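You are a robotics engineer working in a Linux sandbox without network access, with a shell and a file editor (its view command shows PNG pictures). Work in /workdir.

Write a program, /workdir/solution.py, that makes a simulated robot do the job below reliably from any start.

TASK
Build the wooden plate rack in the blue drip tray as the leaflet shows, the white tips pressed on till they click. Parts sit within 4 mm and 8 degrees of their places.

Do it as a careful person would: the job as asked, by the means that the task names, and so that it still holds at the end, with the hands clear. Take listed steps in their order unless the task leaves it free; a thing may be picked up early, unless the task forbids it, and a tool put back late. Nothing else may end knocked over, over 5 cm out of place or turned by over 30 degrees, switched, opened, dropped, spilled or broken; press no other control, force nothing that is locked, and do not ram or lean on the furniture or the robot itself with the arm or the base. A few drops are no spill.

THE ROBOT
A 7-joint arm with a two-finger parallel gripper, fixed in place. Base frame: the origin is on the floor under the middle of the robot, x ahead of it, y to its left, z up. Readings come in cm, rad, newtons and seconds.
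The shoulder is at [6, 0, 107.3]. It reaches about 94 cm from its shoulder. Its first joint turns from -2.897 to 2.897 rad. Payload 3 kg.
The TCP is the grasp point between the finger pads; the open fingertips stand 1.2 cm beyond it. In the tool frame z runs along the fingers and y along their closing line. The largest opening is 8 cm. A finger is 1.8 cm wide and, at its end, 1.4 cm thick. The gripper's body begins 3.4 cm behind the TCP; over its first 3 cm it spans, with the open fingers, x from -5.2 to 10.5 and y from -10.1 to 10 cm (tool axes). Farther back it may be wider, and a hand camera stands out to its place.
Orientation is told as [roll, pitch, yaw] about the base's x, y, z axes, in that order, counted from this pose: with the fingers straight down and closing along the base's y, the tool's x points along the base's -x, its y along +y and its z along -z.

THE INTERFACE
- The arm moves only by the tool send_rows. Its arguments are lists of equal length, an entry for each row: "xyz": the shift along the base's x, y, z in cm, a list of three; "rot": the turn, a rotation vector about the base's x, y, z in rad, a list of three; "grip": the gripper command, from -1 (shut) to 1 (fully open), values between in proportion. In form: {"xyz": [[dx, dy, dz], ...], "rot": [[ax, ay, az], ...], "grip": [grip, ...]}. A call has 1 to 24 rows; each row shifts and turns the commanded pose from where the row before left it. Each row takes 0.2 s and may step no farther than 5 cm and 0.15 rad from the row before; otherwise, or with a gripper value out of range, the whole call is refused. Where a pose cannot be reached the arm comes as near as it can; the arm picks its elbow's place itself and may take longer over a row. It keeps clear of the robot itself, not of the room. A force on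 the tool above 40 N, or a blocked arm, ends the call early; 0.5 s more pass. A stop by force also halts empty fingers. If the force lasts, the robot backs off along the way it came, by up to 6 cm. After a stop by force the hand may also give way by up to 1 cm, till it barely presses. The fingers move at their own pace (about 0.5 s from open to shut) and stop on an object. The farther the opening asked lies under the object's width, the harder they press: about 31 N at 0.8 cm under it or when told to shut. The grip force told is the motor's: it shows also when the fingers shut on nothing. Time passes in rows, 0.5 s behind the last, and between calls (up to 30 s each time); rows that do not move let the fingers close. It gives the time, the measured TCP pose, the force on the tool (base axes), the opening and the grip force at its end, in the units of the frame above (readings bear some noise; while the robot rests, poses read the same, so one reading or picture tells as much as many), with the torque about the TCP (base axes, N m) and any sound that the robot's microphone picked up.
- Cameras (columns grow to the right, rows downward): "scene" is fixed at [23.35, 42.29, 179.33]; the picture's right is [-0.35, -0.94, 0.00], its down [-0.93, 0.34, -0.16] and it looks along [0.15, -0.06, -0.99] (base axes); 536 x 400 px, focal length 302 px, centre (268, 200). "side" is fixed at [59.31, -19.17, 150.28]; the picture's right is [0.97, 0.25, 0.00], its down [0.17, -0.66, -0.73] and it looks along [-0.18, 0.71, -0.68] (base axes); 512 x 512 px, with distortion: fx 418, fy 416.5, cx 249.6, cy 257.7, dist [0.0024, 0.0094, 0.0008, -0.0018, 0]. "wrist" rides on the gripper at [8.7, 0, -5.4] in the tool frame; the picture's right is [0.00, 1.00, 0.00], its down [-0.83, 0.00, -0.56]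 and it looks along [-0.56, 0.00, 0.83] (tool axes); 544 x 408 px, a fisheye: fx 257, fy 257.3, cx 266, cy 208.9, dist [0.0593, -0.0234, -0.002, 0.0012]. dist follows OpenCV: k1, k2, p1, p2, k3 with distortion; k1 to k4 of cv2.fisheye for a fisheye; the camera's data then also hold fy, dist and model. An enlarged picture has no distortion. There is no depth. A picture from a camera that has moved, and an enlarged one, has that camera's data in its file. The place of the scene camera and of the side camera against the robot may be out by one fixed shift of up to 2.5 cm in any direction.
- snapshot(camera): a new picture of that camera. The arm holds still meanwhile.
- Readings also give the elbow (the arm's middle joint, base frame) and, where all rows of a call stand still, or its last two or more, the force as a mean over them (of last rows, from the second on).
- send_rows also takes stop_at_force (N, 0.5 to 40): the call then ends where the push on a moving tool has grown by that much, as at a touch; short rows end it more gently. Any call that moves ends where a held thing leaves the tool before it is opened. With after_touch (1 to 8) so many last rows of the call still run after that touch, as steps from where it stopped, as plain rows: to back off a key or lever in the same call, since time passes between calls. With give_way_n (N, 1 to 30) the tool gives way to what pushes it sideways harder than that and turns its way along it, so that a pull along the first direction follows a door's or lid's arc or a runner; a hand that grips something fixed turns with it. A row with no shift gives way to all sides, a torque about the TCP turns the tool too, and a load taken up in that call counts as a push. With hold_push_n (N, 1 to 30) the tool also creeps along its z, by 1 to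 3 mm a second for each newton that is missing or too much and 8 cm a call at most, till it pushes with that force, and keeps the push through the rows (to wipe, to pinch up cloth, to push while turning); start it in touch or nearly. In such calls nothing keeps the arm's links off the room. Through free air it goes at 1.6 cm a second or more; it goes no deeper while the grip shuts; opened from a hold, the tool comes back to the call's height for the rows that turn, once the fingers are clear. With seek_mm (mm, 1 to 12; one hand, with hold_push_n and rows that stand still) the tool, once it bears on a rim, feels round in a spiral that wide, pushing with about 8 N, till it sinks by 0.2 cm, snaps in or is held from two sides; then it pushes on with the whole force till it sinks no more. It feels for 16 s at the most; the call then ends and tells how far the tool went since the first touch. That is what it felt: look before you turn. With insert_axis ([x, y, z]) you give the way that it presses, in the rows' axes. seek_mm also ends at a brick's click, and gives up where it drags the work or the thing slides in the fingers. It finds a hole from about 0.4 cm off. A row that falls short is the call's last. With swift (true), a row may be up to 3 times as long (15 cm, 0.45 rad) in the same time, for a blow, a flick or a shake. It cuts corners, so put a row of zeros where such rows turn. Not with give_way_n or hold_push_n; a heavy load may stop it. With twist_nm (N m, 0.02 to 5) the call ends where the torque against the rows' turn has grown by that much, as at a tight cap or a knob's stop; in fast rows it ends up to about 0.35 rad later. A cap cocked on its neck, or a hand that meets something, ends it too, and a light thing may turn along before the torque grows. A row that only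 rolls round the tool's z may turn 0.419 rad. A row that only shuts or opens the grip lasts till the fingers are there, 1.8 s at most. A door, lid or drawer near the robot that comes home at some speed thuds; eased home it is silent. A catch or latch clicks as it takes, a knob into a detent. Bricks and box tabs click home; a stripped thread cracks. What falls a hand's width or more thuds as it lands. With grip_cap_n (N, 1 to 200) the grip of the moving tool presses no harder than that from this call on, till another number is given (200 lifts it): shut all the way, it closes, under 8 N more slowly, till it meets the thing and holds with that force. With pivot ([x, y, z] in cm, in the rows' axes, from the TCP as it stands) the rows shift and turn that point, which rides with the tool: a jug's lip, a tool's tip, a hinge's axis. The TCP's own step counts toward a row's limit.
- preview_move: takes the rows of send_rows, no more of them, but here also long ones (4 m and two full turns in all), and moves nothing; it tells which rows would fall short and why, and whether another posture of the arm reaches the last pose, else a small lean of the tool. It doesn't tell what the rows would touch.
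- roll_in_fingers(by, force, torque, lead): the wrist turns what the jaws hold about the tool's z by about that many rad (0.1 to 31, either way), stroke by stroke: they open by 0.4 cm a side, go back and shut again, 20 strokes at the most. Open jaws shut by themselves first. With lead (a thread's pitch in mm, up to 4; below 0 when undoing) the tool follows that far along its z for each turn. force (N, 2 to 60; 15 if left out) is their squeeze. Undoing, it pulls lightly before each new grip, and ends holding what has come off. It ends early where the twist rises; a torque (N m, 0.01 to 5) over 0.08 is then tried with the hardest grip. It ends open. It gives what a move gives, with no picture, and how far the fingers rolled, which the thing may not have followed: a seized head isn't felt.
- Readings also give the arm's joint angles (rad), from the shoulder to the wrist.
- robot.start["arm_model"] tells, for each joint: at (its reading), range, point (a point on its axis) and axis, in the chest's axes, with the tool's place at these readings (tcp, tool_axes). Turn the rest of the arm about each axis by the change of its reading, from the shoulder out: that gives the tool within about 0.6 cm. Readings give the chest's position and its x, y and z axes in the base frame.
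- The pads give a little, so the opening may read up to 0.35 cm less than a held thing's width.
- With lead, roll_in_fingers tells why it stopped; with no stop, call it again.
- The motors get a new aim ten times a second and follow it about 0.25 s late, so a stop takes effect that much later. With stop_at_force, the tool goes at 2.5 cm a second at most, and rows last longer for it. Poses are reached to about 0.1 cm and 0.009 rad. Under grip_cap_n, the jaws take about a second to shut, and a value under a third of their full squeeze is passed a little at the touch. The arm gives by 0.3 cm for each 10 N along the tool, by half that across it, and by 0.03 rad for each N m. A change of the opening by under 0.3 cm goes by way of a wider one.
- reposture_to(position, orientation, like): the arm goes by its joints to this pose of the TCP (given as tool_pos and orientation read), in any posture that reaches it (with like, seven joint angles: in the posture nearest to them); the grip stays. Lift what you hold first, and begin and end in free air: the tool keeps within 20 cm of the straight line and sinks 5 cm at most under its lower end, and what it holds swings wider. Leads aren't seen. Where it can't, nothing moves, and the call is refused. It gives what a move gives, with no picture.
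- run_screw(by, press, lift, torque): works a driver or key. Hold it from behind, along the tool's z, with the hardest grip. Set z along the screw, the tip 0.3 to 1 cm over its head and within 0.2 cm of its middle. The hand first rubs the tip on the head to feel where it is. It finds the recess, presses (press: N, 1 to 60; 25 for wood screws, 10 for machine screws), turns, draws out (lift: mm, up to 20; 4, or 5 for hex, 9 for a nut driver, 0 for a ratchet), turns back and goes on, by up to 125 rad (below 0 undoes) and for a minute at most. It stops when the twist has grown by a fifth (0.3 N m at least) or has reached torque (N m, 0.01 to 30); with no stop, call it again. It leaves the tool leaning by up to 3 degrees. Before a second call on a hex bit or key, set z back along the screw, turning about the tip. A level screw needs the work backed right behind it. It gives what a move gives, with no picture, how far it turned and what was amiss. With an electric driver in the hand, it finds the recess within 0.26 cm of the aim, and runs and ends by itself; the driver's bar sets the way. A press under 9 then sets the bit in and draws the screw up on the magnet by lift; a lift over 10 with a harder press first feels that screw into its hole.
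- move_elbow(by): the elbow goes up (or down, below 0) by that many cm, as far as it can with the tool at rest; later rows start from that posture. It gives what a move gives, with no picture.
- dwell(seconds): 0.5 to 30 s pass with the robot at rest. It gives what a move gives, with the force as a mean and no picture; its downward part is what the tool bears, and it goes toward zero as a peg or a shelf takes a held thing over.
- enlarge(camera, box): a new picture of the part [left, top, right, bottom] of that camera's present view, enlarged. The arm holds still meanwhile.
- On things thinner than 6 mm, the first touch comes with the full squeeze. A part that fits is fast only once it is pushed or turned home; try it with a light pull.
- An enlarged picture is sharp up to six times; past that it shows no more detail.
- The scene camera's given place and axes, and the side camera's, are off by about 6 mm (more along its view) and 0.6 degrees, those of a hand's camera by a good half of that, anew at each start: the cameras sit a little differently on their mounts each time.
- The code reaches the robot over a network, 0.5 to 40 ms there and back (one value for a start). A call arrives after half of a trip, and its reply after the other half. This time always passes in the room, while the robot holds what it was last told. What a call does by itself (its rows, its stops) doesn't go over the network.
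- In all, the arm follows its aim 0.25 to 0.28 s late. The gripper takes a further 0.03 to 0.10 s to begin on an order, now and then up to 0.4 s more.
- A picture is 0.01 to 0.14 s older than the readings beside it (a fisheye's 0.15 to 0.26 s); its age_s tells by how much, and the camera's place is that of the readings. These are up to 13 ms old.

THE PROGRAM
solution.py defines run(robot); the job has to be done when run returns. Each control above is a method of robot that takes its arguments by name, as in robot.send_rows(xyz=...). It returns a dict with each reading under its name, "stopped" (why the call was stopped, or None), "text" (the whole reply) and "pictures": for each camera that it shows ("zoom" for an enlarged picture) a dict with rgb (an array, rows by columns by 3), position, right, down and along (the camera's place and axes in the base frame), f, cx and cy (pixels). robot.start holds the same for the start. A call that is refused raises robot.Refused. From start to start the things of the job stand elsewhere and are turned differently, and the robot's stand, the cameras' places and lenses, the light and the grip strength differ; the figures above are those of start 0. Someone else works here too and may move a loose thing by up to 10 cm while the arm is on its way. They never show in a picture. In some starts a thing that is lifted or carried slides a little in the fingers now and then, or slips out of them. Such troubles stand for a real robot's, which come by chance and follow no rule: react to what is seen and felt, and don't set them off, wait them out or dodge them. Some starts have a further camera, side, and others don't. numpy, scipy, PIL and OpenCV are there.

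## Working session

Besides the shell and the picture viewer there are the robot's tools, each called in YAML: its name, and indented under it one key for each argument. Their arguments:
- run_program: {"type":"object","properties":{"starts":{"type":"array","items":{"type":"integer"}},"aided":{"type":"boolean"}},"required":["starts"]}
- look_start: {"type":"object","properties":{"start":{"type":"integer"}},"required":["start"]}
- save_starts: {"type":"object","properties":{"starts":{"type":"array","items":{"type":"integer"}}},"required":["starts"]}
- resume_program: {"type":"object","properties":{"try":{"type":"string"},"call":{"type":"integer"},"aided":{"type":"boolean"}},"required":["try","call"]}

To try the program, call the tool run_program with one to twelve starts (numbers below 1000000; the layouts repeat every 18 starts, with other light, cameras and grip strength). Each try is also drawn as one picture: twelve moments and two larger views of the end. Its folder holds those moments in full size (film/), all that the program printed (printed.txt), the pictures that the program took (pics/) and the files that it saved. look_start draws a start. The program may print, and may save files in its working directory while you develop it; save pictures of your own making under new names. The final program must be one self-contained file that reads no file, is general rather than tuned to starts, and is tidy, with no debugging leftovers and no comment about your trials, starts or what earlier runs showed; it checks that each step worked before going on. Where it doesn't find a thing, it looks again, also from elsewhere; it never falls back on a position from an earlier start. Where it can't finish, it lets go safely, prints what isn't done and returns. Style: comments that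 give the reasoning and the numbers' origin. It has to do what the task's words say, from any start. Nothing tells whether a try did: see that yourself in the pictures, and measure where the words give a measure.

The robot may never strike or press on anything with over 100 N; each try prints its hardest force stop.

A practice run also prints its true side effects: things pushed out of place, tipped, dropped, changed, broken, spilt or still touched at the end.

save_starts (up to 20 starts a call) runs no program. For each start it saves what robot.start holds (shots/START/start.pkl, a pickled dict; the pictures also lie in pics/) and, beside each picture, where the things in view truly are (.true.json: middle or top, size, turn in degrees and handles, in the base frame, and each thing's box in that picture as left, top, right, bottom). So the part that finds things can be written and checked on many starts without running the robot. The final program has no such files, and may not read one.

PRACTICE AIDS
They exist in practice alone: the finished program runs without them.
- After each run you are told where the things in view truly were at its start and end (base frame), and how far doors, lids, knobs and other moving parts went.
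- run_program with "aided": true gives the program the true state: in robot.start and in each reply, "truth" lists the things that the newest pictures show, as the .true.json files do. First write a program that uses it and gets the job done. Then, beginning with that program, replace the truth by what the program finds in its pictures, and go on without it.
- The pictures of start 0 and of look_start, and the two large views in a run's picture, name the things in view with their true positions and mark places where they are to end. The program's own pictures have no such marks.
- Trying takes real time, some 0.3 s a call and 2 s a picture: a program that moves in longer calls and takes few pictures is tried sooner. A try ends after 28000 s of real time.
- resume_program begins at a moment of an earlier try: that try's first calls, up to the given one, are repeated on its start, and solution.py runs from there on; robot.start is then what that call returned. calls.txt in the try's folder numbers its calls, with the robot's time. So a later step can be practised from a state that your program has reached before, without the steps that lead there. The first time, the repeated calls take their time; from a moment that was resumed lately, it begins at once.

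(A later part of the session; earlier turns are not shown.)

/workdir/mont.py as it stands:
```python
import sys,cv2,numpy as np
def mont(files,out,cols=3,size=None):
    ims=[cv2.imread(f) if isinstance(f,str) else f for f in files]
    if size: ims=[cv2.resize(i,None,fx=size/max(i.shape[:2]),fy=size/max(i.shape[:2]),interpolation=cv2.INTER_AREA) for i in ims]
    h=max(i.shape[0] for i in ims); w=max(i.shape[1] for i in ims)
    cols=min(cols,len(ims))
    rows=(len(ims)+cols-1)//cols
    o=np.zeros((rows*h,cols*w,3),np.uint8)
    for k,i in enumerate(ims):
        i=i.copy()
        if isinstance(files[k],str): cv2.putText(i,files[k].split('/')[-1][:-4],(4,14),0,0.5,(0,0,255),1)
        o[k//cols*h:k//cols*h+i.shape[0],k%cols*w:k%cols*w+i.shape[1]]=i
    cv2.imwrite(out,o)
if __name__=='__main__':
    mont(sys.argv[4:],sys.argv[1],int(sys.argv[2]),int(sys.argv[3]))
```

```bash
cd /workdir; ls; wc -l src/*.py dbg.py lab.py p1.py; cat src/a_head.py src/b_shapes.py
```

```text
ba0.py
base.py
d1.py
dbg.py
g1.py
g2.py
g3.py
g4.py
g5.py
lab.py
m0.npy
mont.py
ov.py
p1.py
pics
runs
shots
solution.py
src
start0
t1.py
   96 src/a_head.py
  230 src/b_shapes.py
  102 src/c_arm.py
  140 src/d_view.py
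  163 src/e_fit.py
  142 src/f_find.py
  114 src/g_plan.py
  196 src/h_eyes.py
  256 src/i_job.py
   44 dbg.py
   44 lab.py
   24 p1.py
 1551 total
"""Builds the wooden plate rack in its drip tray, in the leaflet's order.

  1 tray   2 feet between the tray's ribs, pins away from the ring   3 rails onto the pins
  4 five dowels into the back rail   5 five into the front rail   6 dark pegs into the feet
  7 white tips onto the pegs   8 cutlery cup into the ring

The fits leave about 1 mm, but the hand camera may sit 4 mm off on its mount. So the program
first calibrates that camera on the parts, and then measures each part, its seat in the fingers
and its place by fitting edge models to enlarged pictures. Lengths are in cm, angles in rad.
"""
import functools
import itertools

import cv2
import numpy as np
from scipy.ndimage import gaussian_filter1d
from scipy.spatial.transform import Rotation

UP = np.array([0.0, 0.0, 1.0])


class Trouble(Exception):
    """A step did not work; the caller looks again and retries, or gives up."""


# ---------------------------------------------------------------------------------------------
# Poses

def rot(vector):
    return Rotation.from_rotvec(vector).as_matrix()


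def rotvec(matrix):
    return Rotation.from_matrix(matrix).as_rotvec()


def wrap(angle):
    return (angle + np.pi) % (2 * np.pi) - np.pi


def unit(v):
    return v / np.maximum(np.linalg.norm(v, axis=-1, keepdims=True), 1e-9)


class Pose:
    """A place p and the axes R (as columns) of a frame."""

    def __init__(self, p=(0, 0, 0), R=None):
        self.p = np.array(p, float)
        self.R = np.eye(3) if R is None else np.array(R, float)

    def __call__(self, points):
        return np.asarray(points, float) @ self.R.T + self.p

    def __mul__(self, other):
        R = self.R @ other.R
        return Pose(self(other.p), 1.5 * R - 0.5 * R @ R.T @ R)  # keeps rounding from growing

    def local(self, points):
        return (np.asarray(points, float) - self.p) @ self.R

    def inv(self):
        return Pose(-self.p @ self.R, self.R.T)

    def shifted(self, by):
        return Pose(self.p + by, self.R)

    def raised(self, by):
        return self.shifted(UP * by)

    def nudged(self, step):
        """Shifted by step[:3] and turned about its origin by step[3:], both in its own axes."""
        return self * Pose(step[:3], rot(step[3:]))

    @property
    def yaw(self):
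        return np.arctan2(self.R[1, 0], self.R[0, 0])


def flat(x, y, z, yaw=0.0):
    return Pose((x, y, z), rot(UP * yaw))


FINGERS_DOWN = np.diag([-1.0, 1.0, -1.0])  # the tool's axes at orientation [0, 0, 0]


def hand_pose(p, yaw, tilt=0.0, roll=0.0):
    """The tool at p. It tilts about its closing line; a tilt over 0 lifts the camera's side."""
    return Pose(p, Rotation.from_euler("xyz", [roll, tilt, yaw]).as_matrix() @ FINGERS_DOWN)


def hand_angles(pose):
    """The yaw, tilt and roll of hand_pose."""
    return Rotation.from_matrix(pose.R @ FINGERS_DOWN).as_euler("xyz")[::-1]


# ---------------------------------------------------------------------------------------------
# The parts' shapes, measured in calibrated close-ups. Each frame has its origin under the
# middle of the upright part; the tray's y points away from its ring.

TRAY_FLOOR = 0.4
RING_Y, RING_R, RING_TOP = -5.8, 3.3, 1.2
FOOT_X, FOOT_H, PIN_H = 12.5, 2.4, 1.6
FOOT_HOLE_Y, FRONT_PIN_Y, BACK_PIN_Y = -6.5, 0.5, 7.5
RAIL_H = 2.0
DOWEL_XS = (-9.0, -4.5, 0.0, 4.5, 9.0)
DOWEL_H, PEG_H, SPIGOT_H, TIP_H, CUP_H = 8.5, 11.8, 0.9, 1.8, 9.0
RAIL_HOLE, FOOT_HOLE = 1.5, 1.8  # the holes' depths
STAND_H, STAND_FLOOR = 2.7, 0.6
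STAND_HOLES = [(x, y) for y in (-5.0, 0.0, 5.0) for x in (-2.5, 2.5)]
LEAFLET_LEAN = np.radians(32)


def box(x0, x1, y0, y1, z0, z1):
    """A solid: its middle, its half sizes, and whether it is round about z."""
    low, high = np.array([x0, y0, z0], float), np.array([x1, y1, z1], float)
    return (low + high) / 2, np.abs(high - low) / 2, False


def rod(x, y, r, z0, z1):
    return box(x - r, x + r, y - r, y + r, z0, z1)[:2] + (True,)


SOLIDS = {
    "tray": [box(-15.3, 15.3, -10.3, 10.3, 0, TRAY_FLOOR)]
    + [box(s * 15.0, s * 15.3, -10.3, 10.3, 0, 1.6) for s in (-1, 1)]
    + [box(-15.3, 15.3, s * 10.0, s * 10.3, 0, 1.6) for s in (-1, 1)]
    + [box(s * x, s * (x + 0.35), -8, 8, 0, 0.8) for s in (-1, 1) for x in (11.05, 13.6)],
    "ring": [rod(0, 0, RING_R, TRAY_FLOOR, RING_TOP)],
    "foot": [box(-1, 1, -9.85, 9.85, 0, FOOT_H)]
    + [rod(0, y, 0.4, FOOT_H, FOOT_H + PIN_H) for y in (FRONT_PIN_Y, BACK_PIN_Y)],
    "rail": [box(-14.3, 14.3, -1.1, 1.1, 0, RAIL_H)],
    "dowel": [rod(0, 0, 0.5, 0, DOWEL_H)],
    "peg": [rod(0, 0, 0.5, 0, PEG_H - SPIGOT_H), rod(0, 0, 0.34, PEG_H - SPIGOT_H, PEG_H)],
    "tip": [rod(0, 0, 0.8, 0, TIP_H - 0.25)],
    "cup": [rod(0, 0, 2.8, 0, CUP_H)],
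    "stand": [box(-4.2, 4.2, -6.8, 6.8, 0, STAND_H)],
    "leaflet": [box(-21.3, 21.3, 0, 0.3, 0, 30.5)],
}

# Circles that show besides the solids' outlines: (x, y, z, radius). A bore begins 0.13 under
# the top face, where its countersink ends.
CIRCLES = {
    "rail": [(x, 0, RAIL_H - 0.13, 0.515) for x in DOWEL_XS]
    + [(x, 0, RAIL_H - 0.13, 0.445) for x in (-FOOT_X, FOOT_X)],
    "foot": [(0, FOOT_HOLE_Y, FOOT_H - 0.13, 0.52)],
    "stand": [(x, y, STAND_H, 0.655) for x, y in STAND_HOLES],
    "cup": [(0, 0, CUP_H, 2.8), (0, 0, CUP_H, 2.49)],
    "ring": [(0, 0, RING_TOP, RING_R), (0, 0, RING_TOP, 2.97)],
    "tip": [(0, 0, TIP_H, 0.5)],
}


def hand_solids(opening):
    """The gripper in the tool frame, from the data sheet and from side views of it."""
    w = opening / 2
    fingers = [b for s in (-1, 1) for b in (
        box(-0.9, 0.9, s * w, s * (w + 1.4), -0.7, 1.2),
        box(-1.0, 1.0, s * (w + 0.4), s * (w + 2.1), -1.6, -0.7),
        box(-1.1, 1.1, s * (w + 0.4), s * (w + 2.7), -3.4, -1.6))]
    body = [box(-2.2, 2.2, -10.2, 10.2, -6, -3.4), box(-3.2, 3.2, -10.4, 10.4, -11, -6),
            box(-5.3, -2.2, -4.5, 4.5, -8.5, -4.3),   # the box on its back
            box(7.9, 11.5, -1.5, 1.5, -8.5, -4.7),    # the camera
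            box(3.2, 8.5, -0.7, 0.7, -10, -6.5),      # and its bracket
            box(-5, 5, -5, 5, -27, -11)]              # the wrist
    return fingers, body


def line_edge(a, b, gap=0.5):
    """Points along an edge, with its direction at each."""
    a, b = np.array(a, float), np.array(b, float)
    n = max(int(np.linalg.norm(b - a) / gap), 8)
    share = (np.arange(n) + 1.0) / (n + 1)
    return a + share[:, None] * (b - a), np.tile(unit(b - a), (n, 1))


def arc_edge(x, y, z, r, middle=0.0, span=np.pi):
    n = int(np.clip(8 * span * np.sqrt(r / 0.5), 12, 48))
    a = middle + span * (2 * (np.arange(n) + 0.5) / n - 1)
    return (np.stack([x + r * np.cos(a), y + r * np.sin(a), z + 0 * a], 1),
            np.stack([-np.sin(a), np.cos(a), 0 * a], 1))


def box_edges(middle, half, eye):
    """The edges of the faces that are turned to the eye."""
    edges = []
    for i in range(3):
        j, k = (i + 1) % 3, (i + 2) % 3
        for sj, sk in itertools.product((-1, 1), repeat=2):
            if sj * (eye - middle)[j] > half[j] or sk * (eye - middle)[k] > half[k]:
                at, along = middle.copy(), np.eye(3)[i] * half[i]
                at[j] += sj * half[j]
                at[k] += sk * half[k]
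                edges.append(line_edge(at - along, at + along))
    return edges


def rod_edges(middle, half, eye, chamfer):
    """A rod's outline: two flanks and an arc at each end. chamfer is (bottom, top)."""
    (x, y, z), r = middle, half[0]
    ends = (z - half[2] + chamfer[0], z + half[2] - chamfer[1])
    toward = np.arctan2(eye[1] - y, eye[0] - x)
    spread = np.arccos(min(r / max(np.hypot(eye[0] - x, eye[1] - y), 1e-6), 1.0))
    edges = [line_edge(*[(x + r * np.cos(a), y + r * np.sin(a), e) for e in ends], gap=0.25)
             for a in (toward - spread, toward + spread) if spread > 0]
    for end, sign, cut in zip(ends, (-1, 1), chamfer):
        faces_eye = sign * (eye[2] - end) > 0
        side = (toward + np.pi, np.pi - spread) if faces_eye else (toward, spread)
        # Seen flatter than 45 degrees, the chamfer's inner rim makes the outline.
        grazing = abs(eye[2] - end) < np.hypot(eye[0] - x, eye[1] - y)
        if grazing:
            edges.append(arc_edge(x, y, end + sign * cut, r - cut, side[0], side[1] * 0.6))
        elif side[1] > 0:
            edges.append(arc_edge(x, y, end, r, side[0], side[1] * 0.9))
    return edges


def tray_edges(eye):
    """The tray's outline: the rounded rim of a far wall, the rounded foot of a near one."""
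    edges = []
    for turn, reach, run in ((0, 15.31, 9.3), (1, 10.3, 14.3), (2, 15.31, 9.3), (3, 10.3, 14.3)):
        R = rot(UP * turn * np.pi / 2)
        out, z = (reach, 1.47) if eye @ R[:, 0] < reach else (reach - 0.17, 0.18)
        edges.append(line_edge(R @ (out, -run, z), R @ (out, run, z)))
    return edges


ROUND = ("dowel", "peg", "tip", "cup", "ring")
CHAMFERS = {"dowel": (0.1, 0.1), "peg": (0.1, 0.06), "foot": (0.0, 0.12), "tip": (0.08, 0.0), "cup": (0.2, 0.0)}


@functools.lru_cache(None)
def surface(kind):
    """Points on the kind's solids, near enough together that no finger passes between them."""
    gap, points = 0.7 if kind == "leaflet" else 0.4, []
    for middle, half, is_round in SOLIDS[kind]:
        grid = np.stack(np.meshgrid(*[np.linspace(-1, 1, int(2 * h / gap) + 2) for h in half]), -1).reshape(-1, 3)
        grid = grid[np.abs(grid).max(1) == 1]
        if is_round:
            grid[:, :2] = unit(grid[:, :2]) * np.abs(grid[:, :2]).max(1, keepdims=True)
        points.append(middle + half * grid[grid[:, 2] > -1])
    return np.vstack(points)


def distance_to(points, solid):
    """How far the nearest of the points is from a box; below 0 inside it."""
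    if not len(points):
        return np.inf
    x, y, z = (np.abs(points - solid[0]) - solid[1]).T
    outside = np.sqrt(np.maximum(x, 0) ** 2 + np.maximum(y, 0) ** 2 + np.maximum(z, 0) ** 2)
    return (outside + np.minimum(np.maximum(np.maximum(x, y), z), 0)).min()


def corners_of(solids):
    signs = np.array(list(itertools.product((-1, 1), repeat=3)))
    return np.vstack([middle + signs * half for middle, half, _ in solids])


class Thing:
    """A part or an obstacle, with the pose at which it was last seen."""

    def __init__(self, kind, pose, home=None):
        self.kind, self.pose, self.solids = kind, pose, SOLIDS[kind]
        corners = corners_of(self.solids)
        self.middle = (corners.min(0) + corners.max(0)) / 2
        self.size = np.linalg.norm(corners - self.middle, axis=1).max()
        self.home, self.riders = None, []  # what it stands in or on, and what stands in or on it
        self.settle_on(home)

    def settle_on(self, home):
        if self.home:
            self.home.riders.remove(self)
        self.home = home
        if home:
            home.riders.append(self)

    def family(self):
        return [self] + [t for rider in self.riders for t in rider.family()]

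    def move_to(self, pose):
        change = pose * self.pose.inv()
        for thing in self.family():
            thing.pose = change * thing.pose

    def points(self):
        return self.pose(surface(self.kind))

    def edges(self, eye):
        """Points and directions, in the thing's frame, of the edges that show from eye."""
        if self.kind == "tray":
            edges = tray_edges(eye)
        elif self.kind == "leaflet":
            edges = [line_edge((-21.3, 0, 0), (21.3, 0, 0))] + [line_edge((x, 0, 0), (x, 0, 15)) for x in (-21.3, 21.3)]
        else:
            edges = [arc_edge(*c) for c in CIRCLES.get(self.kind, []) if eye[2] > c[2]]
            for middle, half, is_round in self.solids:
                edges += (rod_edges(middle, half, eye, CHAMFERS.get(self.kind, (0, 0))) if is_round
                          else box_edges(middle, half, eye))
        return np.vstack([e[0] for e in edges]), np.vstack([e[1] for e in edges])

    def corners(self):
        return self.pose(corners_of(self.solids))

    def may_hide(self, eye, points):
        """A quick test with a ball round the thing."""
        way = unit(points - eye)
        to_middle = self.pose(self.middle) - eye
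        return (np.linalg.norm(np.cross(way, to_middle), axis=1) < self.size + 0.1).any()


def blocked(eye, points, solid, margin):
    """Which of the sight lines from eye to points pass through a solid grown by margin."""
    middle, half, is_round = solid
    start, way, half = eye - middle, (points - eye).T, half + margin
    way = np.where(np.abs(way) < 1e-9, 1e-9, way)
    enter, leave = 0.0, 1.0
    if is_round:
        a, b = way[0] ** 2 + way[1] ** 2, start[:2] @ way[:2]
        root = np.sqrt(np.maximum(b * b - a * (start[:2] @ start[:2] - half[0] ** 2), 0))
        enter, leave = np.maximum((-b - root) / a, 0), np.minimum((-b + root) / a, 1)
    for i in (2,) if is_round else (0, 1, 2):
        t0, t1 = (-half[i] - start[i]) / way[i], (half[i] - start[i]) / way[i]
        enter, leave = np.maximum(enter, np.minimum(t0, t1)), np.minimum(leave, np.maximum(t0, t1))
    return enter < leave
```

```bash
cd /workdir; cat src/c_arm.py src/d_view.py
```

```text
# ---------------------------------------------------------------------------------------------
# The arm

class Arm:
    """Absolute moves on top of the robot's relative rows."""

    def __init__(self, robot):
        self.robot = robot
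        self.held = self.seat = None  # the part in the fingers, and its pose in the tool frame
        self.read(robot.start)
        self.opening = self.width
        model = robot.start["arm_model"]
        points = np.array(model["point"], float)
        self.shoulder = points[0] + robot.start["chest position"]
        self.span = np.linalg.norm(points[3] - points[1]) + np.linalg.norm(points[5] - points[3])
        wrist = (points[5] - model["tcp"]) @ np.array(model["tool_axes"]).T
        self.wrist_back, self.wrist_aside = -wrist[2], np.hypot(wrist[0], wrist[1])
        low, high = model["range"][6]  # the last joint reads (bearing from the shoulder - yaw)
        self.yaw_range = (-high, -low)

    def read(self, reply):
        self.reply = reply
        roll, tilt, yaw = reply["orientation"]
        self.pose = hand_pose(reply["tool_pos"], yaw, tilt, roll)
        self.width = reply["width"]
        self.hold(self.held, self.seat)
        return reply

    def hold(self, part, seat=None):
        self.held, self.seat = part, seat
        if part:
            part.move_to(self.pose * seat)

    def bearing(self, p):
        return np.arctan2(p[1] - self.shoulder[1], p[0] - self.shoulder[0])

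    def radius(self, p):
        return np.hypot(*(p - self.shoulder)[:2])

    def outward(self, p):
        return unit((p - self.shoulder) * (1, 1, 0))

    def twist(self, pose):
        """The hand's yaw against its bearing, counted within the last joint's range."""
        middle = np.mean(self.yaw_range)
        return middle + wrap(hand_angles(pose)[0] - self.bearing(pose.p) - middle)

    def slack(self, pose):
        """How far the arm is from full stretch at this pose; below 0 it is out of reach."""
        q = pose.p - self.wrist_back * pose.R[:, 2] - self.shoulder
        along = q @ pose.R[:, 2]
        across = np.sqrt(max(q @ q - along ** 2, 0))
        return self.span - np.hypot(along, across - self.wrist_aside)

    def can_twist(self, pose, margin):
        return self.yaw_range[0] + margin <= self.twist(pose) <= self.yaw_range[1] - margin

    def send(self, rows, **options):
        """Runs rows of (shift, turn), 24 to a call. True unless the robot stopped early."""
        grip = float(np.clip(self.opening / 4 - 1, -1, 1))
        for first in range(0, len(rows), 24):
            part = rows[first:first + 24]
            self.read(self.robot.send_rows(xyz=[[float(v) for v in r[0]] for r in part],
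                                           rot=[[float(v) for v in r[1]] for r in part],
                                           grip=[grip] * len(part), **options))
            if self.reply["stopped"]:
                return False
        return True

    def route(self, a, b, step=3.5):
        """Poses from a to b on a straight line; the yaw goes the way that the last joint allows."""
        angles = [hand_angles(a), hand_angles(b)]
        bearing = self.bearing(a.p)
        angles[0][0] = bearing + self.twist(a)
        angles[1][0] = bearing + wrap(self.bearing(b.p) - bearing) + self.twist(b)
        turn = angles[1] - angles[0]
        n = int(max(np.ceil(np.linalg.norm(b.p - a.p) / step), np.ceil(np.abs(turn).sum() / 0.145), 1))
        return [hand_pose(a.p + (b.p - a.p) * k / n, *(angles[0] + turn * k / n)) for k in range(1, n + 1)]

    def move(self, *goals, step=3.5, rest=0, **options):
        """Goes through the goals, then rests for so many rows."""
        poses = [self.pose]
        for goal in goals:
            poses += self.route(poses[-1], goal, step)
        rows = [(b.p - a.p, rotvec(b.R @ a.R.T)) for a, b in zip(poses, poses[1:])]
        return self.send(rows + [(np.zeros(3), np.zeros(3))] * rest, **options)

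    def trim(self, goal, within=0.04):
        """Takes out what the joints' friction leaves of a move (about 0.1 cm and 0.01 rad)."""
        for _ in range(4):
            miss, turn = goal.p - self.pose.p, rotvec(goal.R @ self.pose.R.T)
            if np.linalg.norm(miss[:2]) <= within and abs(miss[2]) <= 0.1 and np.linalg.norm(turn) <= 0.007:
                break
            if not self.move(goal, rest=1):
                return False
        return True

    def grip(self, opening):
        self.opening = opening
        return self.send([(np.zeros(3), np.zeros(3))] * 2)


# ---------------------------------------------------------------------------------------------
# Pictures

def colours(rgb):
    """Brightness, redness and yellowness as log ratios: light and colour cast only shift them."""
    r, g, b = np.moveaxis(np.log(np.asarray(rgb, np.float32) + 8), -1, 0)
    return np.stack([(r + g + b) / 3, r - g, g - b], -1)


def camera_pose(picture):
    axes = np.stack([picture["right"], picture["down"], picture["along"]], 1)
    return Pose(picture["position"], Rotation.from_matrix(axes).as_matrix())


class Mount:
    """The hand camera in the tool frame: as the robot tells it, and as calibrated."""

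    def __init__(self, tool, picture):
        self.told = self.true = tool.inv() * camera_pose(picture)
        self.doubt = 0.45  # how far off the hand may show in a picture


class View:
    """A picture with its camera. That of the hand camera follows the mount's calibration."""

    def __init__(self, picture, mount=None, tcp=None, opening=0.0):
        self.picture, self.mount, self.opening = picture, mount, opening
        self.colours = cv2.GaussianBlur(colours(picture["rgb"]), (0, 0), 0.8)
        self.fixed = camera_pose(picture)
        if mount:
            # The camera's axes are told ten times more finely than the tool's orientation.
            self.tool = Pose(tcp, self.fixed.R @ mount.told.R.T)

    @property
    def camera(self):
        return self.tool * self.mount.true if self.mount else self.fixed

    def project(self, points, camera=None):
        return to_pixels(self.picture, (camera or self.camera).local(points))

    def shows(self, points):
        """Which points lie in the picture and not behind the hand."""
        height, width = self.colours.shape[:2]
        local = self.camera.local(points)
        u, v = to_pixels(self.picture, local).T
        seen = (u > 3) & (u < width - 4) & (v > 3) & (v < height - 4)
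        seen &= local[:, 2] > 0.5 * np.linalg.norm(local, axis=1)  # the fisheye ends at 60 degrees
        if self.mount:
            fingers, body = hand_solids(self.opening)
            points, eye = self.tool.local(points), self.mount.true.p
            # Only sight lines that lean toward the fingers by over 40 degrees can meet the hand.
            low = np.flatnonzero(seen & (eye[0] - points[:, 0] > 0.84 * (points[:, 2] - eye[2])))
            for solid in fingers + body[:1]:
                seen[low] &= ~blocked(eye, points[low], solid, self.mount.doubt)
        return seen

    def sample(self, pixels):
        pixels = pixels.astype(np.float32)
        return cv2.remap(self.colours, pixels[..., 0], pixels[..., 1], cv2.INTER_CUBIC,
                         borderMode=cv2.BORDER_REPLICATE)


def to_pixels(picture, local):
    x, y, z = np.moveaxis(local, -1, 0)
    if picture.get("model") == "fisheye":
        r = np.hypot(x, y) + 1e-9
        a = np.arctan2(r, z)
        scale = a * (1 + sum(k * a ** (2 * i + 2) for i, k in enumerate(picture["dist"]))) / r
    else:
        scale = 1 / np.maximum(z, 1e-3)
    return np.stack([picture["cx"] - 0.5 + picture["f"] * x * scale,
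                     picture["cy"] - 0.5 + picture.get("fy", picture["f"]) * y * scale], -1)


class Chart:
    """A level grid on which pictures are laid out as if seen from straight above."""

    def __init__(self, frame, half_x, half_y, cell):
        self.frame, self.cell = frame, cell
        self.xs, self.ys = np.arange(-half_x, half_x, cell), np.arange(-half_y, half_y, cell)

    def points(self, height):
        x, y = np.meshgrid(self.xs, self.ys)
        return self.frame(np.stack([x, y, 0 * x + height], -1))

    def cells(self, points):
        return (self.frame.local(points)[..., :2] - (self.xs[0], self.ys[0])) / self.cell

    def shade(self, things, eye, height):
        """Where the things show when the view from eye is laid out at this height."""
        mask = np.zeros((len(self.ys), len(self.xs)), np.uint8)
        for corners in [c for thing in things for c in thing.corners().reshape(-1, 8, 3)]:
            stretch = (eye[2] - self.frame.p[2] - height) / np.maximum(eye[2] - corners[:, 2:], 1.0)
            outline = np.rint(self.cells(eye + (corners - eye) * stretch)).astype(np.int32)
            cv2.fillConvexPoly(mask, cv2.convexHull(outline), 1)
        return cv2.dilate(mask, np.ones((3, 3), np.uint8)) > 0

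    def lay(self, views, height, known=()):
        """The colours at this height over the frame, and where a view shows them past known things."""
        points = self.points(height)
        total, weights = 0.0, 1e-12
        for view in views:
            rays = view.camera.p - points
            # Near and steep views count far more: they are sharper, and less is hidden in them.
            weight = (rays[..., 2] / (rays ** 2).sum(-1)) ** 4 * 1e6
            weight = weight * view.shows(points.reshape(-1, 3)).reshape(weight.shape)
            weight = weight * ~self.shade(known, view.camera.p, height)
            total = total + view.sample(view.project(points)) * weight[..., None]
            weights = weights + weight
        return (total / weights[..., None]).astype(np.float32), weights > 1e-9

    def pose_at(self, column, row, yaw=0.0):
        return self.frame * flat(self.xs[0] + column * self.cell, self.ys[0] + row * self.cell, 0, yaw)


def rough_tray(view, frame, half):
    """The tray as the blue patch that is most like its rectangle: (likeness, pose) or None.

    The patch is laid out at the frame's height; its size there then tells the true height.
    """
    chart = Chart(frame, half, half, 0.4)
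    image, seen = chart.lay([view], 1.0)
    blue = ((image[..., 1] + image[..., 2] < -0.38) & seen).astype(np.uint8)
    blue = cv2.morphologyEx(blue, cv2.MORPH_OPEN, np.ones((2, 2), np.uint8))
    best = None
    for outline in cv2.findContours(blue, cv2.RETR_EXTERNAL, cv2.CHAIN_APPROX_SIMPLE)[0]:
        (column, row), sides, angle = cv2.minAreaRect(outline)
        long, short = max(sides) * chart.cell, min(sides) * chart.cell
        if short < 9:
            continue
        scale = np.sqrt(30.6 * 20.6 / (long * short))
        filled = cv2.contourArea(outline) / (sides[0] * sides[1])
        likeness = filled - abs(np.log(long / short / (30.6 / 20.6))) - abs(np.log(scale))
        if best is None or likeness > best[0]:
            pose = chart.pose_at(column - 0.5, row - 0.5, np.radians(angle + 90 * (sides[0] < sides[1])))
            eye = view.camera.p
            best = likeness, pose, Pose(eye + (pose.p + UP - eye) * scale - UP, pose.R)
    return best
```

```bash
cd /workdir; cat src/e_fit.py src/f_find.py src/g_plan.py
```

```text
# ---------------------------------------------------------------------------------------------
# Fitting edge models to pictures

def visible_edges(thing, view, others):
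    """The thing's edge points (in its frame) that nothing hides in this view, and their directions."""
    eye = view.camera.p
    points, along = thing.edges(thing.pose.local(eye))
    world = thing.pose(points)
    seen = view.shows(world)
    for other in others:
        if other is not thing and seen.any() and other.may_hide(eye, world[seen]):
            margin = -0.08 if other is thing.home or other.kind == "tray" else 0.06
            for solid in other.solids:
                seen &= ~blocked(other.pose.local(eye), other.pose.local(world), solid, margin)
    if len(thing.solids) > 1 and thing.kind != "tray":
        for solid in thing.solids:
            seen &= ~blocked(thing.pose.local(eye), points, solid, -0.15)
    return points[seen], along[seen]


class Profiles:
    """How strong an edge the picture has at each distance across each point of a model's edges."""

    STEP = 0.5  # px

    def __init__(self, thing, view, others, reach):
        self.thing, self.view = thing, view
        self.points, along = visible_edges(thing, view, others)
        if len(self.points) < 6:
            self.points = self.points[:0]
            return
        self.start = view.project(thing.pose(self.points))
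        along = unit(view.project(thing.pose(self.points + 0.01 * along)) - self.start)
        self.across = along[:, ::-1] * (-1, 1)
        self.scale = np.linalg.norm(self.slopes(), axis=1)  # px to a cm
        # An enlarged picture is the blurrier the more it is enlarged.
        self.blur = float(np.clip(view.picture["f"] / 900, 1, 2))
        n = int(min(reach * self.scale.max(), 90) / self.STEP + 8 * self.blur)
        self.offsets = np.arange(-n, n + 1) * self.STEP
        lines = self.start[:, None] + self.offsets[:, None] * self.across[:, None]
        values = np.mean([view.sample(lines + k * self.blur * along[:, None]) for k in (-1.5, 0, 1.5)], 0)
        change = gaussian_filter1d(values, self.blur, axis=1, order=1) * self.blur / self.STEP
        # The tray's own shading is as strong as its outline, so only its colour counts.
        strength = (np.abs(change[..., 1] + change[..., 2]) * 0.5 if thing.kind == "tray"
                    else np.linalg.norm(change * (1, 2, 1.5), axis=2))
        self.raw = strength
        # A change of 1.5 % a pixel is about what grain and the wood's figure give.
        self.strength = strength ** 2 / (strength ** 2 + 0.02 ** 2)
        self.peaks = (strength >= np.roll(strength, 1, 1)) & (strength > np.roll(strength, -1, 1))
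        self.peaks[:, [0, -1]] = False

    def slopes(self):
        """How each point moves across its edge in the picture as it moves in the world."""
        world, camera = self.thing.pose(self.points), self.view.camera
        here = self.view.project(world, camera)
        return np.stack([((self.view.project(world + 0.01 * axis, camera) - here) * self.across).sum(1) / 0.01
                         for axis in np.eye(3)], 1)

    def jacobian(self, frame, slopes):
        arms = self.thing.pose(self.points) - frame.p
        return np.hstack([slopes @ frame.R, np.cross(arms, slopes) @ frame.R])

    def misses(self, width):
        """For each point: the way in px to its likeliest edge within about width cm, and its weight."""
        now = ((self.view.project(self.thing.pose(self.points)) - self.start) * self.across).sum(1)
        window = np.maximum(width * self.scale, 1.2 * self.blur)
        merit = self.peaks * self.strength * np.exp(-0.5 * ((self.offsets - now[:, None]) / window[:, None]) ** 2)
        best = np.clip(merit.argmax(1), 1, len(self.offsets) - 2)
        rows = np.arange(len(best))
        a, b, c = (self.raw[rows, best + k] for k in (-1, 0, 1))
        found = self.offsets[best] + self.STEP * np.clip(0.5 * (a - c) / np.minimum(a - 2 * b + c, -1e-9), -1, 1)
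        miss = found - now
        return miss, merit[rows, best] / (1 + (2 * miss / window) ** 2)


class Freedom:
    """Things that may shift and turn together, by about `spread` along and about a frame's axes."""

    def __init__(self, things, frame, spread):
        self.things, self.frame, self.spread = things, frame, np.array(spread, float)
        self.moved = {t for thing in things for t in thing.family()}
        self.gone = np.zeros(6)

    def step(self, by):
        moved = self.frame.nudged(by)
        for thing in self.moved:
            thing.pose = moved * (self.frame.inv() * thing.pose)
        self.frame, self.gone = moved, self.gone + by


def search(freedom, views, others):
    """Tries a grid of steps in the three freest directions, so that the fit starts on the right edges."""
    size = max(np.linalg.norm(t.corners() - freedom.frame.p, axis=1).max() for t in freedom.things)
    travel = 2 * freedom.spread * (1, 1, 1, size, size, size)
    axes = np.argsort(-travel)[:3]
    counts = np.clip(np.ceil(travel[axes] / 0.08), 0, 9).astype(int)
    steps = np.zeros((np.prod(2 * counts + 1), 6))
    steps[:, axes] = np.array(list(itertools.product(*[np.arange(-n, n + 1) / max(n, 1) for n in counts])))
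    likely = -0.01 * (steps ** 2).sum(1)
    steps *= 2 * freedom.spread
    pitch = (travel[axes] / np.maximum(counts, 1)).max()
    total, count = 0.0, 0
    for thing, view in itertools.product(freedom.things, views):
        edges = Profiles(thing, view, others, 1.5 * travel.max())
        if len(edges.points):
            soft = max(0.4 * pitch * np.median(edges.scale), 0.7) / edges.STEP
            ridge = gaussian_filter1d(edges.strength * edges.peaks, soft, axis=1) * 2.5 * soft
            ridge = np.minimum(ridge, 1)
            moves = edges.jacobian(freedom.frame, edges.slopes()).astype(np.float32) @ steps.T.astype(np.float32)
            index = np.clip(np.rint(moves / edges.STEP).astype(np.int32) + ridge.shape[1] // 2, 0, ridge.shape[1] - 1)
            total, count = total + np.take_along_axis(ridge, index, 1).sum(0), count + len(ridge)
    if count:
        freedom.step(steps[np.argmax(total / count + likely)])


def fit(freedoms, views, others, mount=None, widths=(0.15, 0.08, 0.04, 0.03)):
    """Least squares on the edges, in ever narrower windows; with a mount, that is fitted too.

    Returns for each thing the share of its visible edge points that lie on an edge, and their number.
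    """
    things = list(dict.fromkeys(t for f in freedoms for t in f.things))
    spread = np.concatenate([f.spread for f in freedoms] + [[0.5] * 3 + [0.01] * 3] * bool(mount))
    free = spread > 0
    edges = [Profiles(t, v, others, 3 * widths[0]) for t in things for v in views]
    edges = [e for e in edges if len(e.points)]
    for width in np.repeat(widths, 2) if edges else ():
        rows, misses = [], []
        for e in edges:
            slopes = e.slopes()
            miss, weight = e.misses(width)
            # Neighbouring points err alike, so each counts as good to only 1 px and 0.3 mm.
            weight = np.sqrt(weight) / np.hypot(e.blur, 0.03 * e.scale)
            blocks = [e.jacobian(f.frame, slopes) * (e.thing in f.moved) for f in freedoms]
            if mount:
                blocks.append(-e.jacobian(e.view.camera, slopes))
            rows.append(np.hstack(blocks)[:, free] * weight[:, None])
            misses.append(miss * weight)
        gone = np.concatenate([f.gone for f in freedoms] + [np.zeros(6)] * bool(mount))
        step = np.zeros(len(spread))
        step[free] = np.linalg.lstsq(np.vstack(rows + [np.diag(1 / spread[free])]),
                                     np.concatenate(misses + [-gone[free] / spread[free]]), rcond=None)[0]
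        for k, freedom in enumerate(freedoms):
            freedom.step(step[6 * k:6 * k + 6])
        if mount:
            mount.true = mount.true.nudged(step[-6:])
    weights = {t: np.concatenate([e.misses(0.08)[1] for e in edges if e.thing is t] + [[]]) for t in things}
    return {t: (w.mean() if len(w) else 0.0, len(w)) for t, w in weights.items()}


def on_bench(thing, shift, turn, helpers=()):
    """The freedom of a thing that stands on something level."""
    turn *= thing.kind not in ROUND
    return Freedom([thing, *helpers], flat(*thing.pose.p, thing.pose.yaw), (shift, shift, 0, 0, 0, turn))


def locate(freedom, views, others):
    """Search, then fit. Returns the share of edge points that match, and their number."""
    search(freedom, views, others)
    scores = np.array(list(fit([freedom], views, others).values()))
    count = scores[:, 1].sum()
    return scores[:, 0] @ scores[:, 1] / max(count, 1), count


# ---------------------------------------------------------------------------------------------
# Finding things

def ramp(values, low, high):
    return np.clip((values - low) / (high - low), 0, 1)


# How well a colour, taken against the bench's, suits a part. Beech is about 0.09 redder than
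# the bench, and white is 0.25 less red and yellow together.
def wooden(c):
    return ramp(c[..., 1], 0.015, 0.065) * ramp(c[..., 2], 0.36, 0.28)  # but no yellow cloth


def whitish(c):
    tint = c[..., 1] + c[..., 2]
    return ramp(tint, -0.04, -0.15) * ramp(tint, -0.6, -0.42) * ramp(c[..., 0], -0.35, -0.15)


def bright(c):
    return np.clip(c[..., 0], -0.7, 0.15) / 0.7 * (np.abs(c[..., 1] + c[..., 2]) < 0.15)


def bare(c):
    return (np.abs(c[..., 1]) < 0.045) & (np.abs(c[..., 2]) < 0.1) & (c[..., 1] + c[..., 2] > -0.13)


def slab_pattern(half_x, half_y):
    """A rectangle that has the colour, between four strips that lack it."""
    def regions(x, y):
        x, y = np.abs(x) - half_x, np.abs(y) - half_y
        return [((x < -0.1) & (y < -0.1), 1.0),
                ((np.abs(x - 0.9) < 0.5) & (y < 0), -0.5), ((np.abs(y - 0.9) < 0.5) & (x < 0), -0.5)]
    return regions


def round_pattern(*bands):
    return lambda x, y: [((np.hypot(x, y) >= low) & (np.hypot(x, y) < high), w) for low, high, w in bands]


def leaflet_pattern(x, y):
    """The white margin along the leaflet's lower edge, with none before it or beside it."""
    along = np.abs(x) < 21.3
    return [(along & (y > 0.2) & (y < 1.4), 1.0), (along & (y < -0.3) & (y > -1.5), -0.7),
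            (~along & (np.abs(x) < 24) & (y > 0) & (y < 1.4), -0.3)]


# Kind: the height of what is looked for, its colour, its pattern, its reach, and the turns to try.
HALF_TURN = np.radians(np.arange(0, 180, 2.0))
PATTERNS = {
    "stand": (STAND_H, wooden, slab_pattern(4.2, 6.8), 9.5, HALF_TURN[::2]),
    "rail": (RAIL_H, wooden, slab_pattern(14.3, 1.1), 16.0, HALF_TURN),
    "foot": (FOOT_H, wooden, slab_pattern(1.0, 9.85), 11.5, HALF_TURN),
    "tip": (1.1, whitish, round_pattern((0, 0.7, 1.0), (1.4, 2.2, -1.3)), 2.4, [0.0]),
    "cup": (CUP_H, bright, round_pattern((0, 2.2, -1.0), (2.45, 2.85, 1.0)), 3.0, [0.0]),
    "leaflet": (0.0, whitish, leaflet_pattern, 24.5, np.radians(np.arange(-30, 31, 1.5))),
}


def candidates(kind, chart, views, bench_colour, known, count):
    """The poses on the chart that best match the kind's pattern, each with its likeness (up to 1)."""
    height, colour, regions, reach, turns = PATTERNS[kind]
    image, seen = chart.lay(views, height, known)
    values = (colour(image - bench_colour) * seen).astype(np.float32)
    n = int(reach / chart.cell)
    x, y = np.meshgrid(*[np.arange(-n, n + 1) * chart.cell] * 2)
    scores = []
    for turn in turns:
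        c, s = np.cos(turn), np.sin(turn)
        kernel = sum(mask * weight / mask.sum() for mask, weight in regions(c * x + s * y, c * y - s * x))
        scores.append(cv2.filter2D(values, -1, kernel.astype(np.float32), borderType=cv2.BORDER_CONSTANT))
    best, which = np.max(scores, 0), np.argmax(scores, 0)
    found = []
    for _ in range(count):
        row, column = np.unravel_index(best.argmax(), best.shape)
        found.append((best[row, column], chart.pose_at(column, row, turns[which[row, column]])))
        cv2.circle(best, (int(column), int(row)), int(1.8 / chart.cell), -1.0, -1)
    return found


def find(kind, chart, views, bench_colour, others, allowed=lambda pose: True):
    """The best thing of this kind on the chart that is none of the others, and its merit."""
    known = [t for t in others if t.kind not in ("tray", "ring")]
    best = None, 0.0
    for likeness, pose in candidates(kind, chart, views, bench_colour, known, 6):
        if likeness <= best[1] or not allowed(pose):
            continue
        # Only its hole and its pins tell which way round a foot lies.
        for turn in (0.0, np.pi) if kind == "foot" else (0.0,):
            lean = Pose(R=rot((-LEAFLET_LEAN * (kind == "leaflet"), 0, 0)))
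            thing = Thing(kind, pose * flat(0, 0, 0, turn) * lean)
            share, count = locate(on_bench(thing, 0.25, 0.012), views, others)
            if count >= 10 and likeness * share > best[1]:
                best = thing, likeness * share
    return best


class Bench:
    """The bench's colour, and a map of where its top is free of anything but the job's parts."""

    def __init__(self, tray, views):
        self.top = tray.pose.p[2]
        self.chart = Chart(tray.pose * flat(0, -2, 0), 58, 33, 0.25)
        image, seen = Chart(self.chart.frame, 28, 16, 0.5).lay(views, 0.0, [tray])
        self.colour = np.median(image[seen], 0)
        self.room = self.plain = None

    def map(self, views, things):
        """Notes for each cell how far it is to the bench's edge, the leaflet or a cloth."""
        parts = [t for t in things if t.kind != "leaflet"]
        image, seen = self.chart.lay(views, 0.0, parts)
        hidden = np.any([self.chart.shade(parts, view.camera.p, 0.0) for view in views], 0)
        free = np.where(seen, bare(image - self.colour), hidden).astype(np.uint8)
        self.plain = cv2.blur(free.astype(np.float32), (21, 21))
        # Specks as small as a tip are no clutter, and neither is the hem round a known part.
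        free = cv2.morphologyEx(free, cv2.MORPH_OPEN, cv2.getStructuringElement(cv2.MORPH_ELLIPSE, (7, 7)))
        free = cv2.morphologyEx(free, cv2.MORPH_CLOSE, cv2.getStructuringElement(cv2.MORPH_ELLIPSE, (15, 15)))
        labels = cv2.connectedComponents(free)[1]
        free = labels == labels[len(labels) // 2, labels.shape[1] // 2]
        self.room = cv2.distanceTransform(np.pad(free, 1).astype(np.uint8), cv2.DIST_L2, 3)[1:-1, 1:-1] * self.chart.cell

    def read(self, grid, points):
        column, row = np.moveaxis(np.rint(self.chart.cells(points)).astype(int), -1, 0)
        return grid[np.clip(row, 0, len(grid) - 1), np.clip(column, 0, grid.shape[1] - 1)]

    def bears(self, pose):
        """Whether there is mostly bench round this place, and not a cloth, the floor or the leaflet."""
        return self.plain is None or self.read(self.plain, pose.p) > 0.5


def brightness_along(thing, views, others, heights):
    """The median brightness on a rod's axis at these heights, wherever it shows."""
    found = []
    for view in views:
        points = thing.pose(np.outer(heights, UP))
        seen = view.shows(points)
        for other in others:
            if other is not thing and other.kind in ("dowel", "peg", "cup"):
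                seen &= ~blocked(other.pose.local(view.camera.p), other.pose.local(points), other.solids[0], 0.1)
        found += list(view.sample(view.project(points)[None])[0, seen])
    return np.median(found, 0) if found else np.full(3, np.nan)


# ---------------------------------------------------------------------------------------------
# Choosing grips

WIDTHS = {"foot": 2.0, "rail": 2.2, "dowel": 1.0, "peg": 1.0, "tip": 1.6, "cup": 5.6}
# Leaning the hand outward lengthens the reach by about 2 cm for each 0.1 rad.
TILTS = (0.0, 0.12, -0.12, 0.25, -0.25, 0.38, -0.38, 0.5, -0.5, 0.62, -0.62, 0.75)


class Grip:
    """The tool's pose in a part's frame, the width that it closes on, and how much it is disliked."""

    def __init__(self, point, yaw, tilt, width, cost=0.0, floor=None):
        self.pose = hand_pose(point, yaw, tilt)
        if floor is not None:  # the fingertips' lowest corner stays at this height
            self.pose.p[2] = floor + 1.2 * np.cos(tilt) + 0.9 * abs(np.sin(tilt))
        self.width, self.cost = width, cost + 4 * abs(tilt) + 0.5 * (tilt != 0)


@functools.lru_cache(None)
def grips(kind):
    """All ways to hold a kind of part, the best first."""
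    found, width = [], WIDTHS[kind]
    for tilt in TILTS:
        if kind == "foot":
            # The fingertips must stay over the tray's wall, which stands 1.2 over its floor.
            found += [Grip((0, y, 0), yaw, tilt, width, 0.25 * abs(y), floor=1.42)
                      for y in (0, -2, 2, -4, 4, -6) for yaw in (np.pi / 2, -np.pi / 2)]
            # The middle pin is over the foot's centre of mass and can be held from any side.
            # The back pin is the last resort for a foot that is otherwise out of reach.
            found += [Grip((0, y, 0), yaw, tilt, 0.8, cost, floor=FOOT_H + 0.15)
                      for y, cost in ((FRONT_PIN_Y, 3.0), (BACK_PIN_Y, 20.0))
                      for yaw in np.radians(np.arange(0, 360, 22.5))]
        elif kind == "rail":
            found += [Grip((x, 0, 0), 0, tilt, width, 0.3 * abs(x), floor=0.35) for x in (0, 2, -2, 4, -4, 6, -6)]
        elif kind == "tip":
            found.append(Grip((0, 0, 0), 0, tilt, width, floor=0.2))
        else:
            height = {"dowel": DOWEL_H - 0.9, "peg": PEG_H - SPIGOT_H - 0.8, "cup": CUP_H - 0.9}[kind]
            found.append(Grip((0, 0, height), 0, tilt, width))
    return sorted(found, key=lambda grip: grip.cost)


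def alike(kind, pose):
    """The poses in which a part is just the same as in this one."""
    turns = 24 if kind in ROUND else 2 if kind == "rail" else 1
    return [pose * flat(0, 0, 0, 2 * np.pi * k / turns) for k in range(turns)]


class Site:
    """What is in the hand's way round one place."""

    def __init__(self, arm, bench, things, part, at):
        self.arm, self.bench, self.part = arm, bench, part
        # A plan keeps 0.25 in reserve, for a grip that comes out a little off.
        self.reserve = 0.0 if part is arm.held else 0.25
        points = np.vstack([t.points() for t in things if t is not part] + [np.zeros((0, 3))])
        apart = np.linalg.norm((points - at)[:, :2], axis=1)
        self.points = points[apart < 14 + part.size + 0.6 * (points[:, 2] - bench.top)]

    def judge(self, hand, width, part_pose):
        """The cost of this pose of the hand (inf if it won't do), and the opening to use there.

        All things stand on the bench, so a hand that is clear here is also clear straight above.
        """
        high = Pose((*hand.p[:2], self.bench.top + 26), hand.R)
        slack = min(self.arm.slack(hand), self.arm.slack(high) + 0.5)
        if slack < 0.4 + 2 * self.reserve or not self.arm.can_twist(hand, 0.1 + self.reserve / 2):
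            return np.inf, None
        local = hand.local(self.points)
        own = hand.local(part_pose(surface(self.part.kind)))
        body = hand_solids(width)[1]
        free = min(min(distance_to(local, s), distance_to(own, s) + 0.2) for s in body)
        free = min(free, hand(corners_of(body))[:, 2].min() - self.bench.top - 1.5)
        if free < 0.15 + self.reserve:
            return np.inf, None
        cost = 1.5 * max(1.6 - free, 0) + 0.6 * max(3.0 - slack, 0) + 0.15 * abs(self.arm.twist(hand))
        local = local[(np.abs(local[:, 0]) < 2.0) & (np.abs(local[:, 1]) < 8)]
        best = np.inf, None
        for play in (0.9, 0.6, 0.4, 0.25):
            opening = min(width + 2 * play, 8.0)
            # The fingers sweep all the way from this opening to the part.
            fingers = hand_solids(opening)[0] + hand_solids(width)[0]
            gap = min(play, min(distance_to(local, s) for s in fingers))
            if gap >= self.reserve - 0.15:
                best = min(best, (cost + 3 * max(0.6 - gap, 0) + 0.3 * (0.9 - play), opening))
        return best

    def best(self, grip, pose):
        """The cheapest (cost, hand, opening) for this grip on the part at this pose."""
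        found = np.inf, None, None
        for same in alike(self.part.kind, pose):
            cost, opening = self.judge(same * grip.pose, grip.width, same)
            if cost < found[0]:
                found = cost, same * grip.pose, opening
        return found


def choose_grip(kind, stops, limit=np.inf):
    """The cheapest grip that serves at all stops, each a (site, pose of the part).

    Returns its cost, the grip, and the hand and the opening at the first stop.
    """
    best = limit, None, None, None
    for grip in grips(kind):
        cost, first = grip.cost, None
        for site, pose in stops:
            if cost < best[0]:
                extra, *hand_and_opening = site.best(grip, pose)
                cost, first = cost + extra, first or hand_and_opening
        if cost < best[0]:
            best = cost, grip, *first
    return best
```

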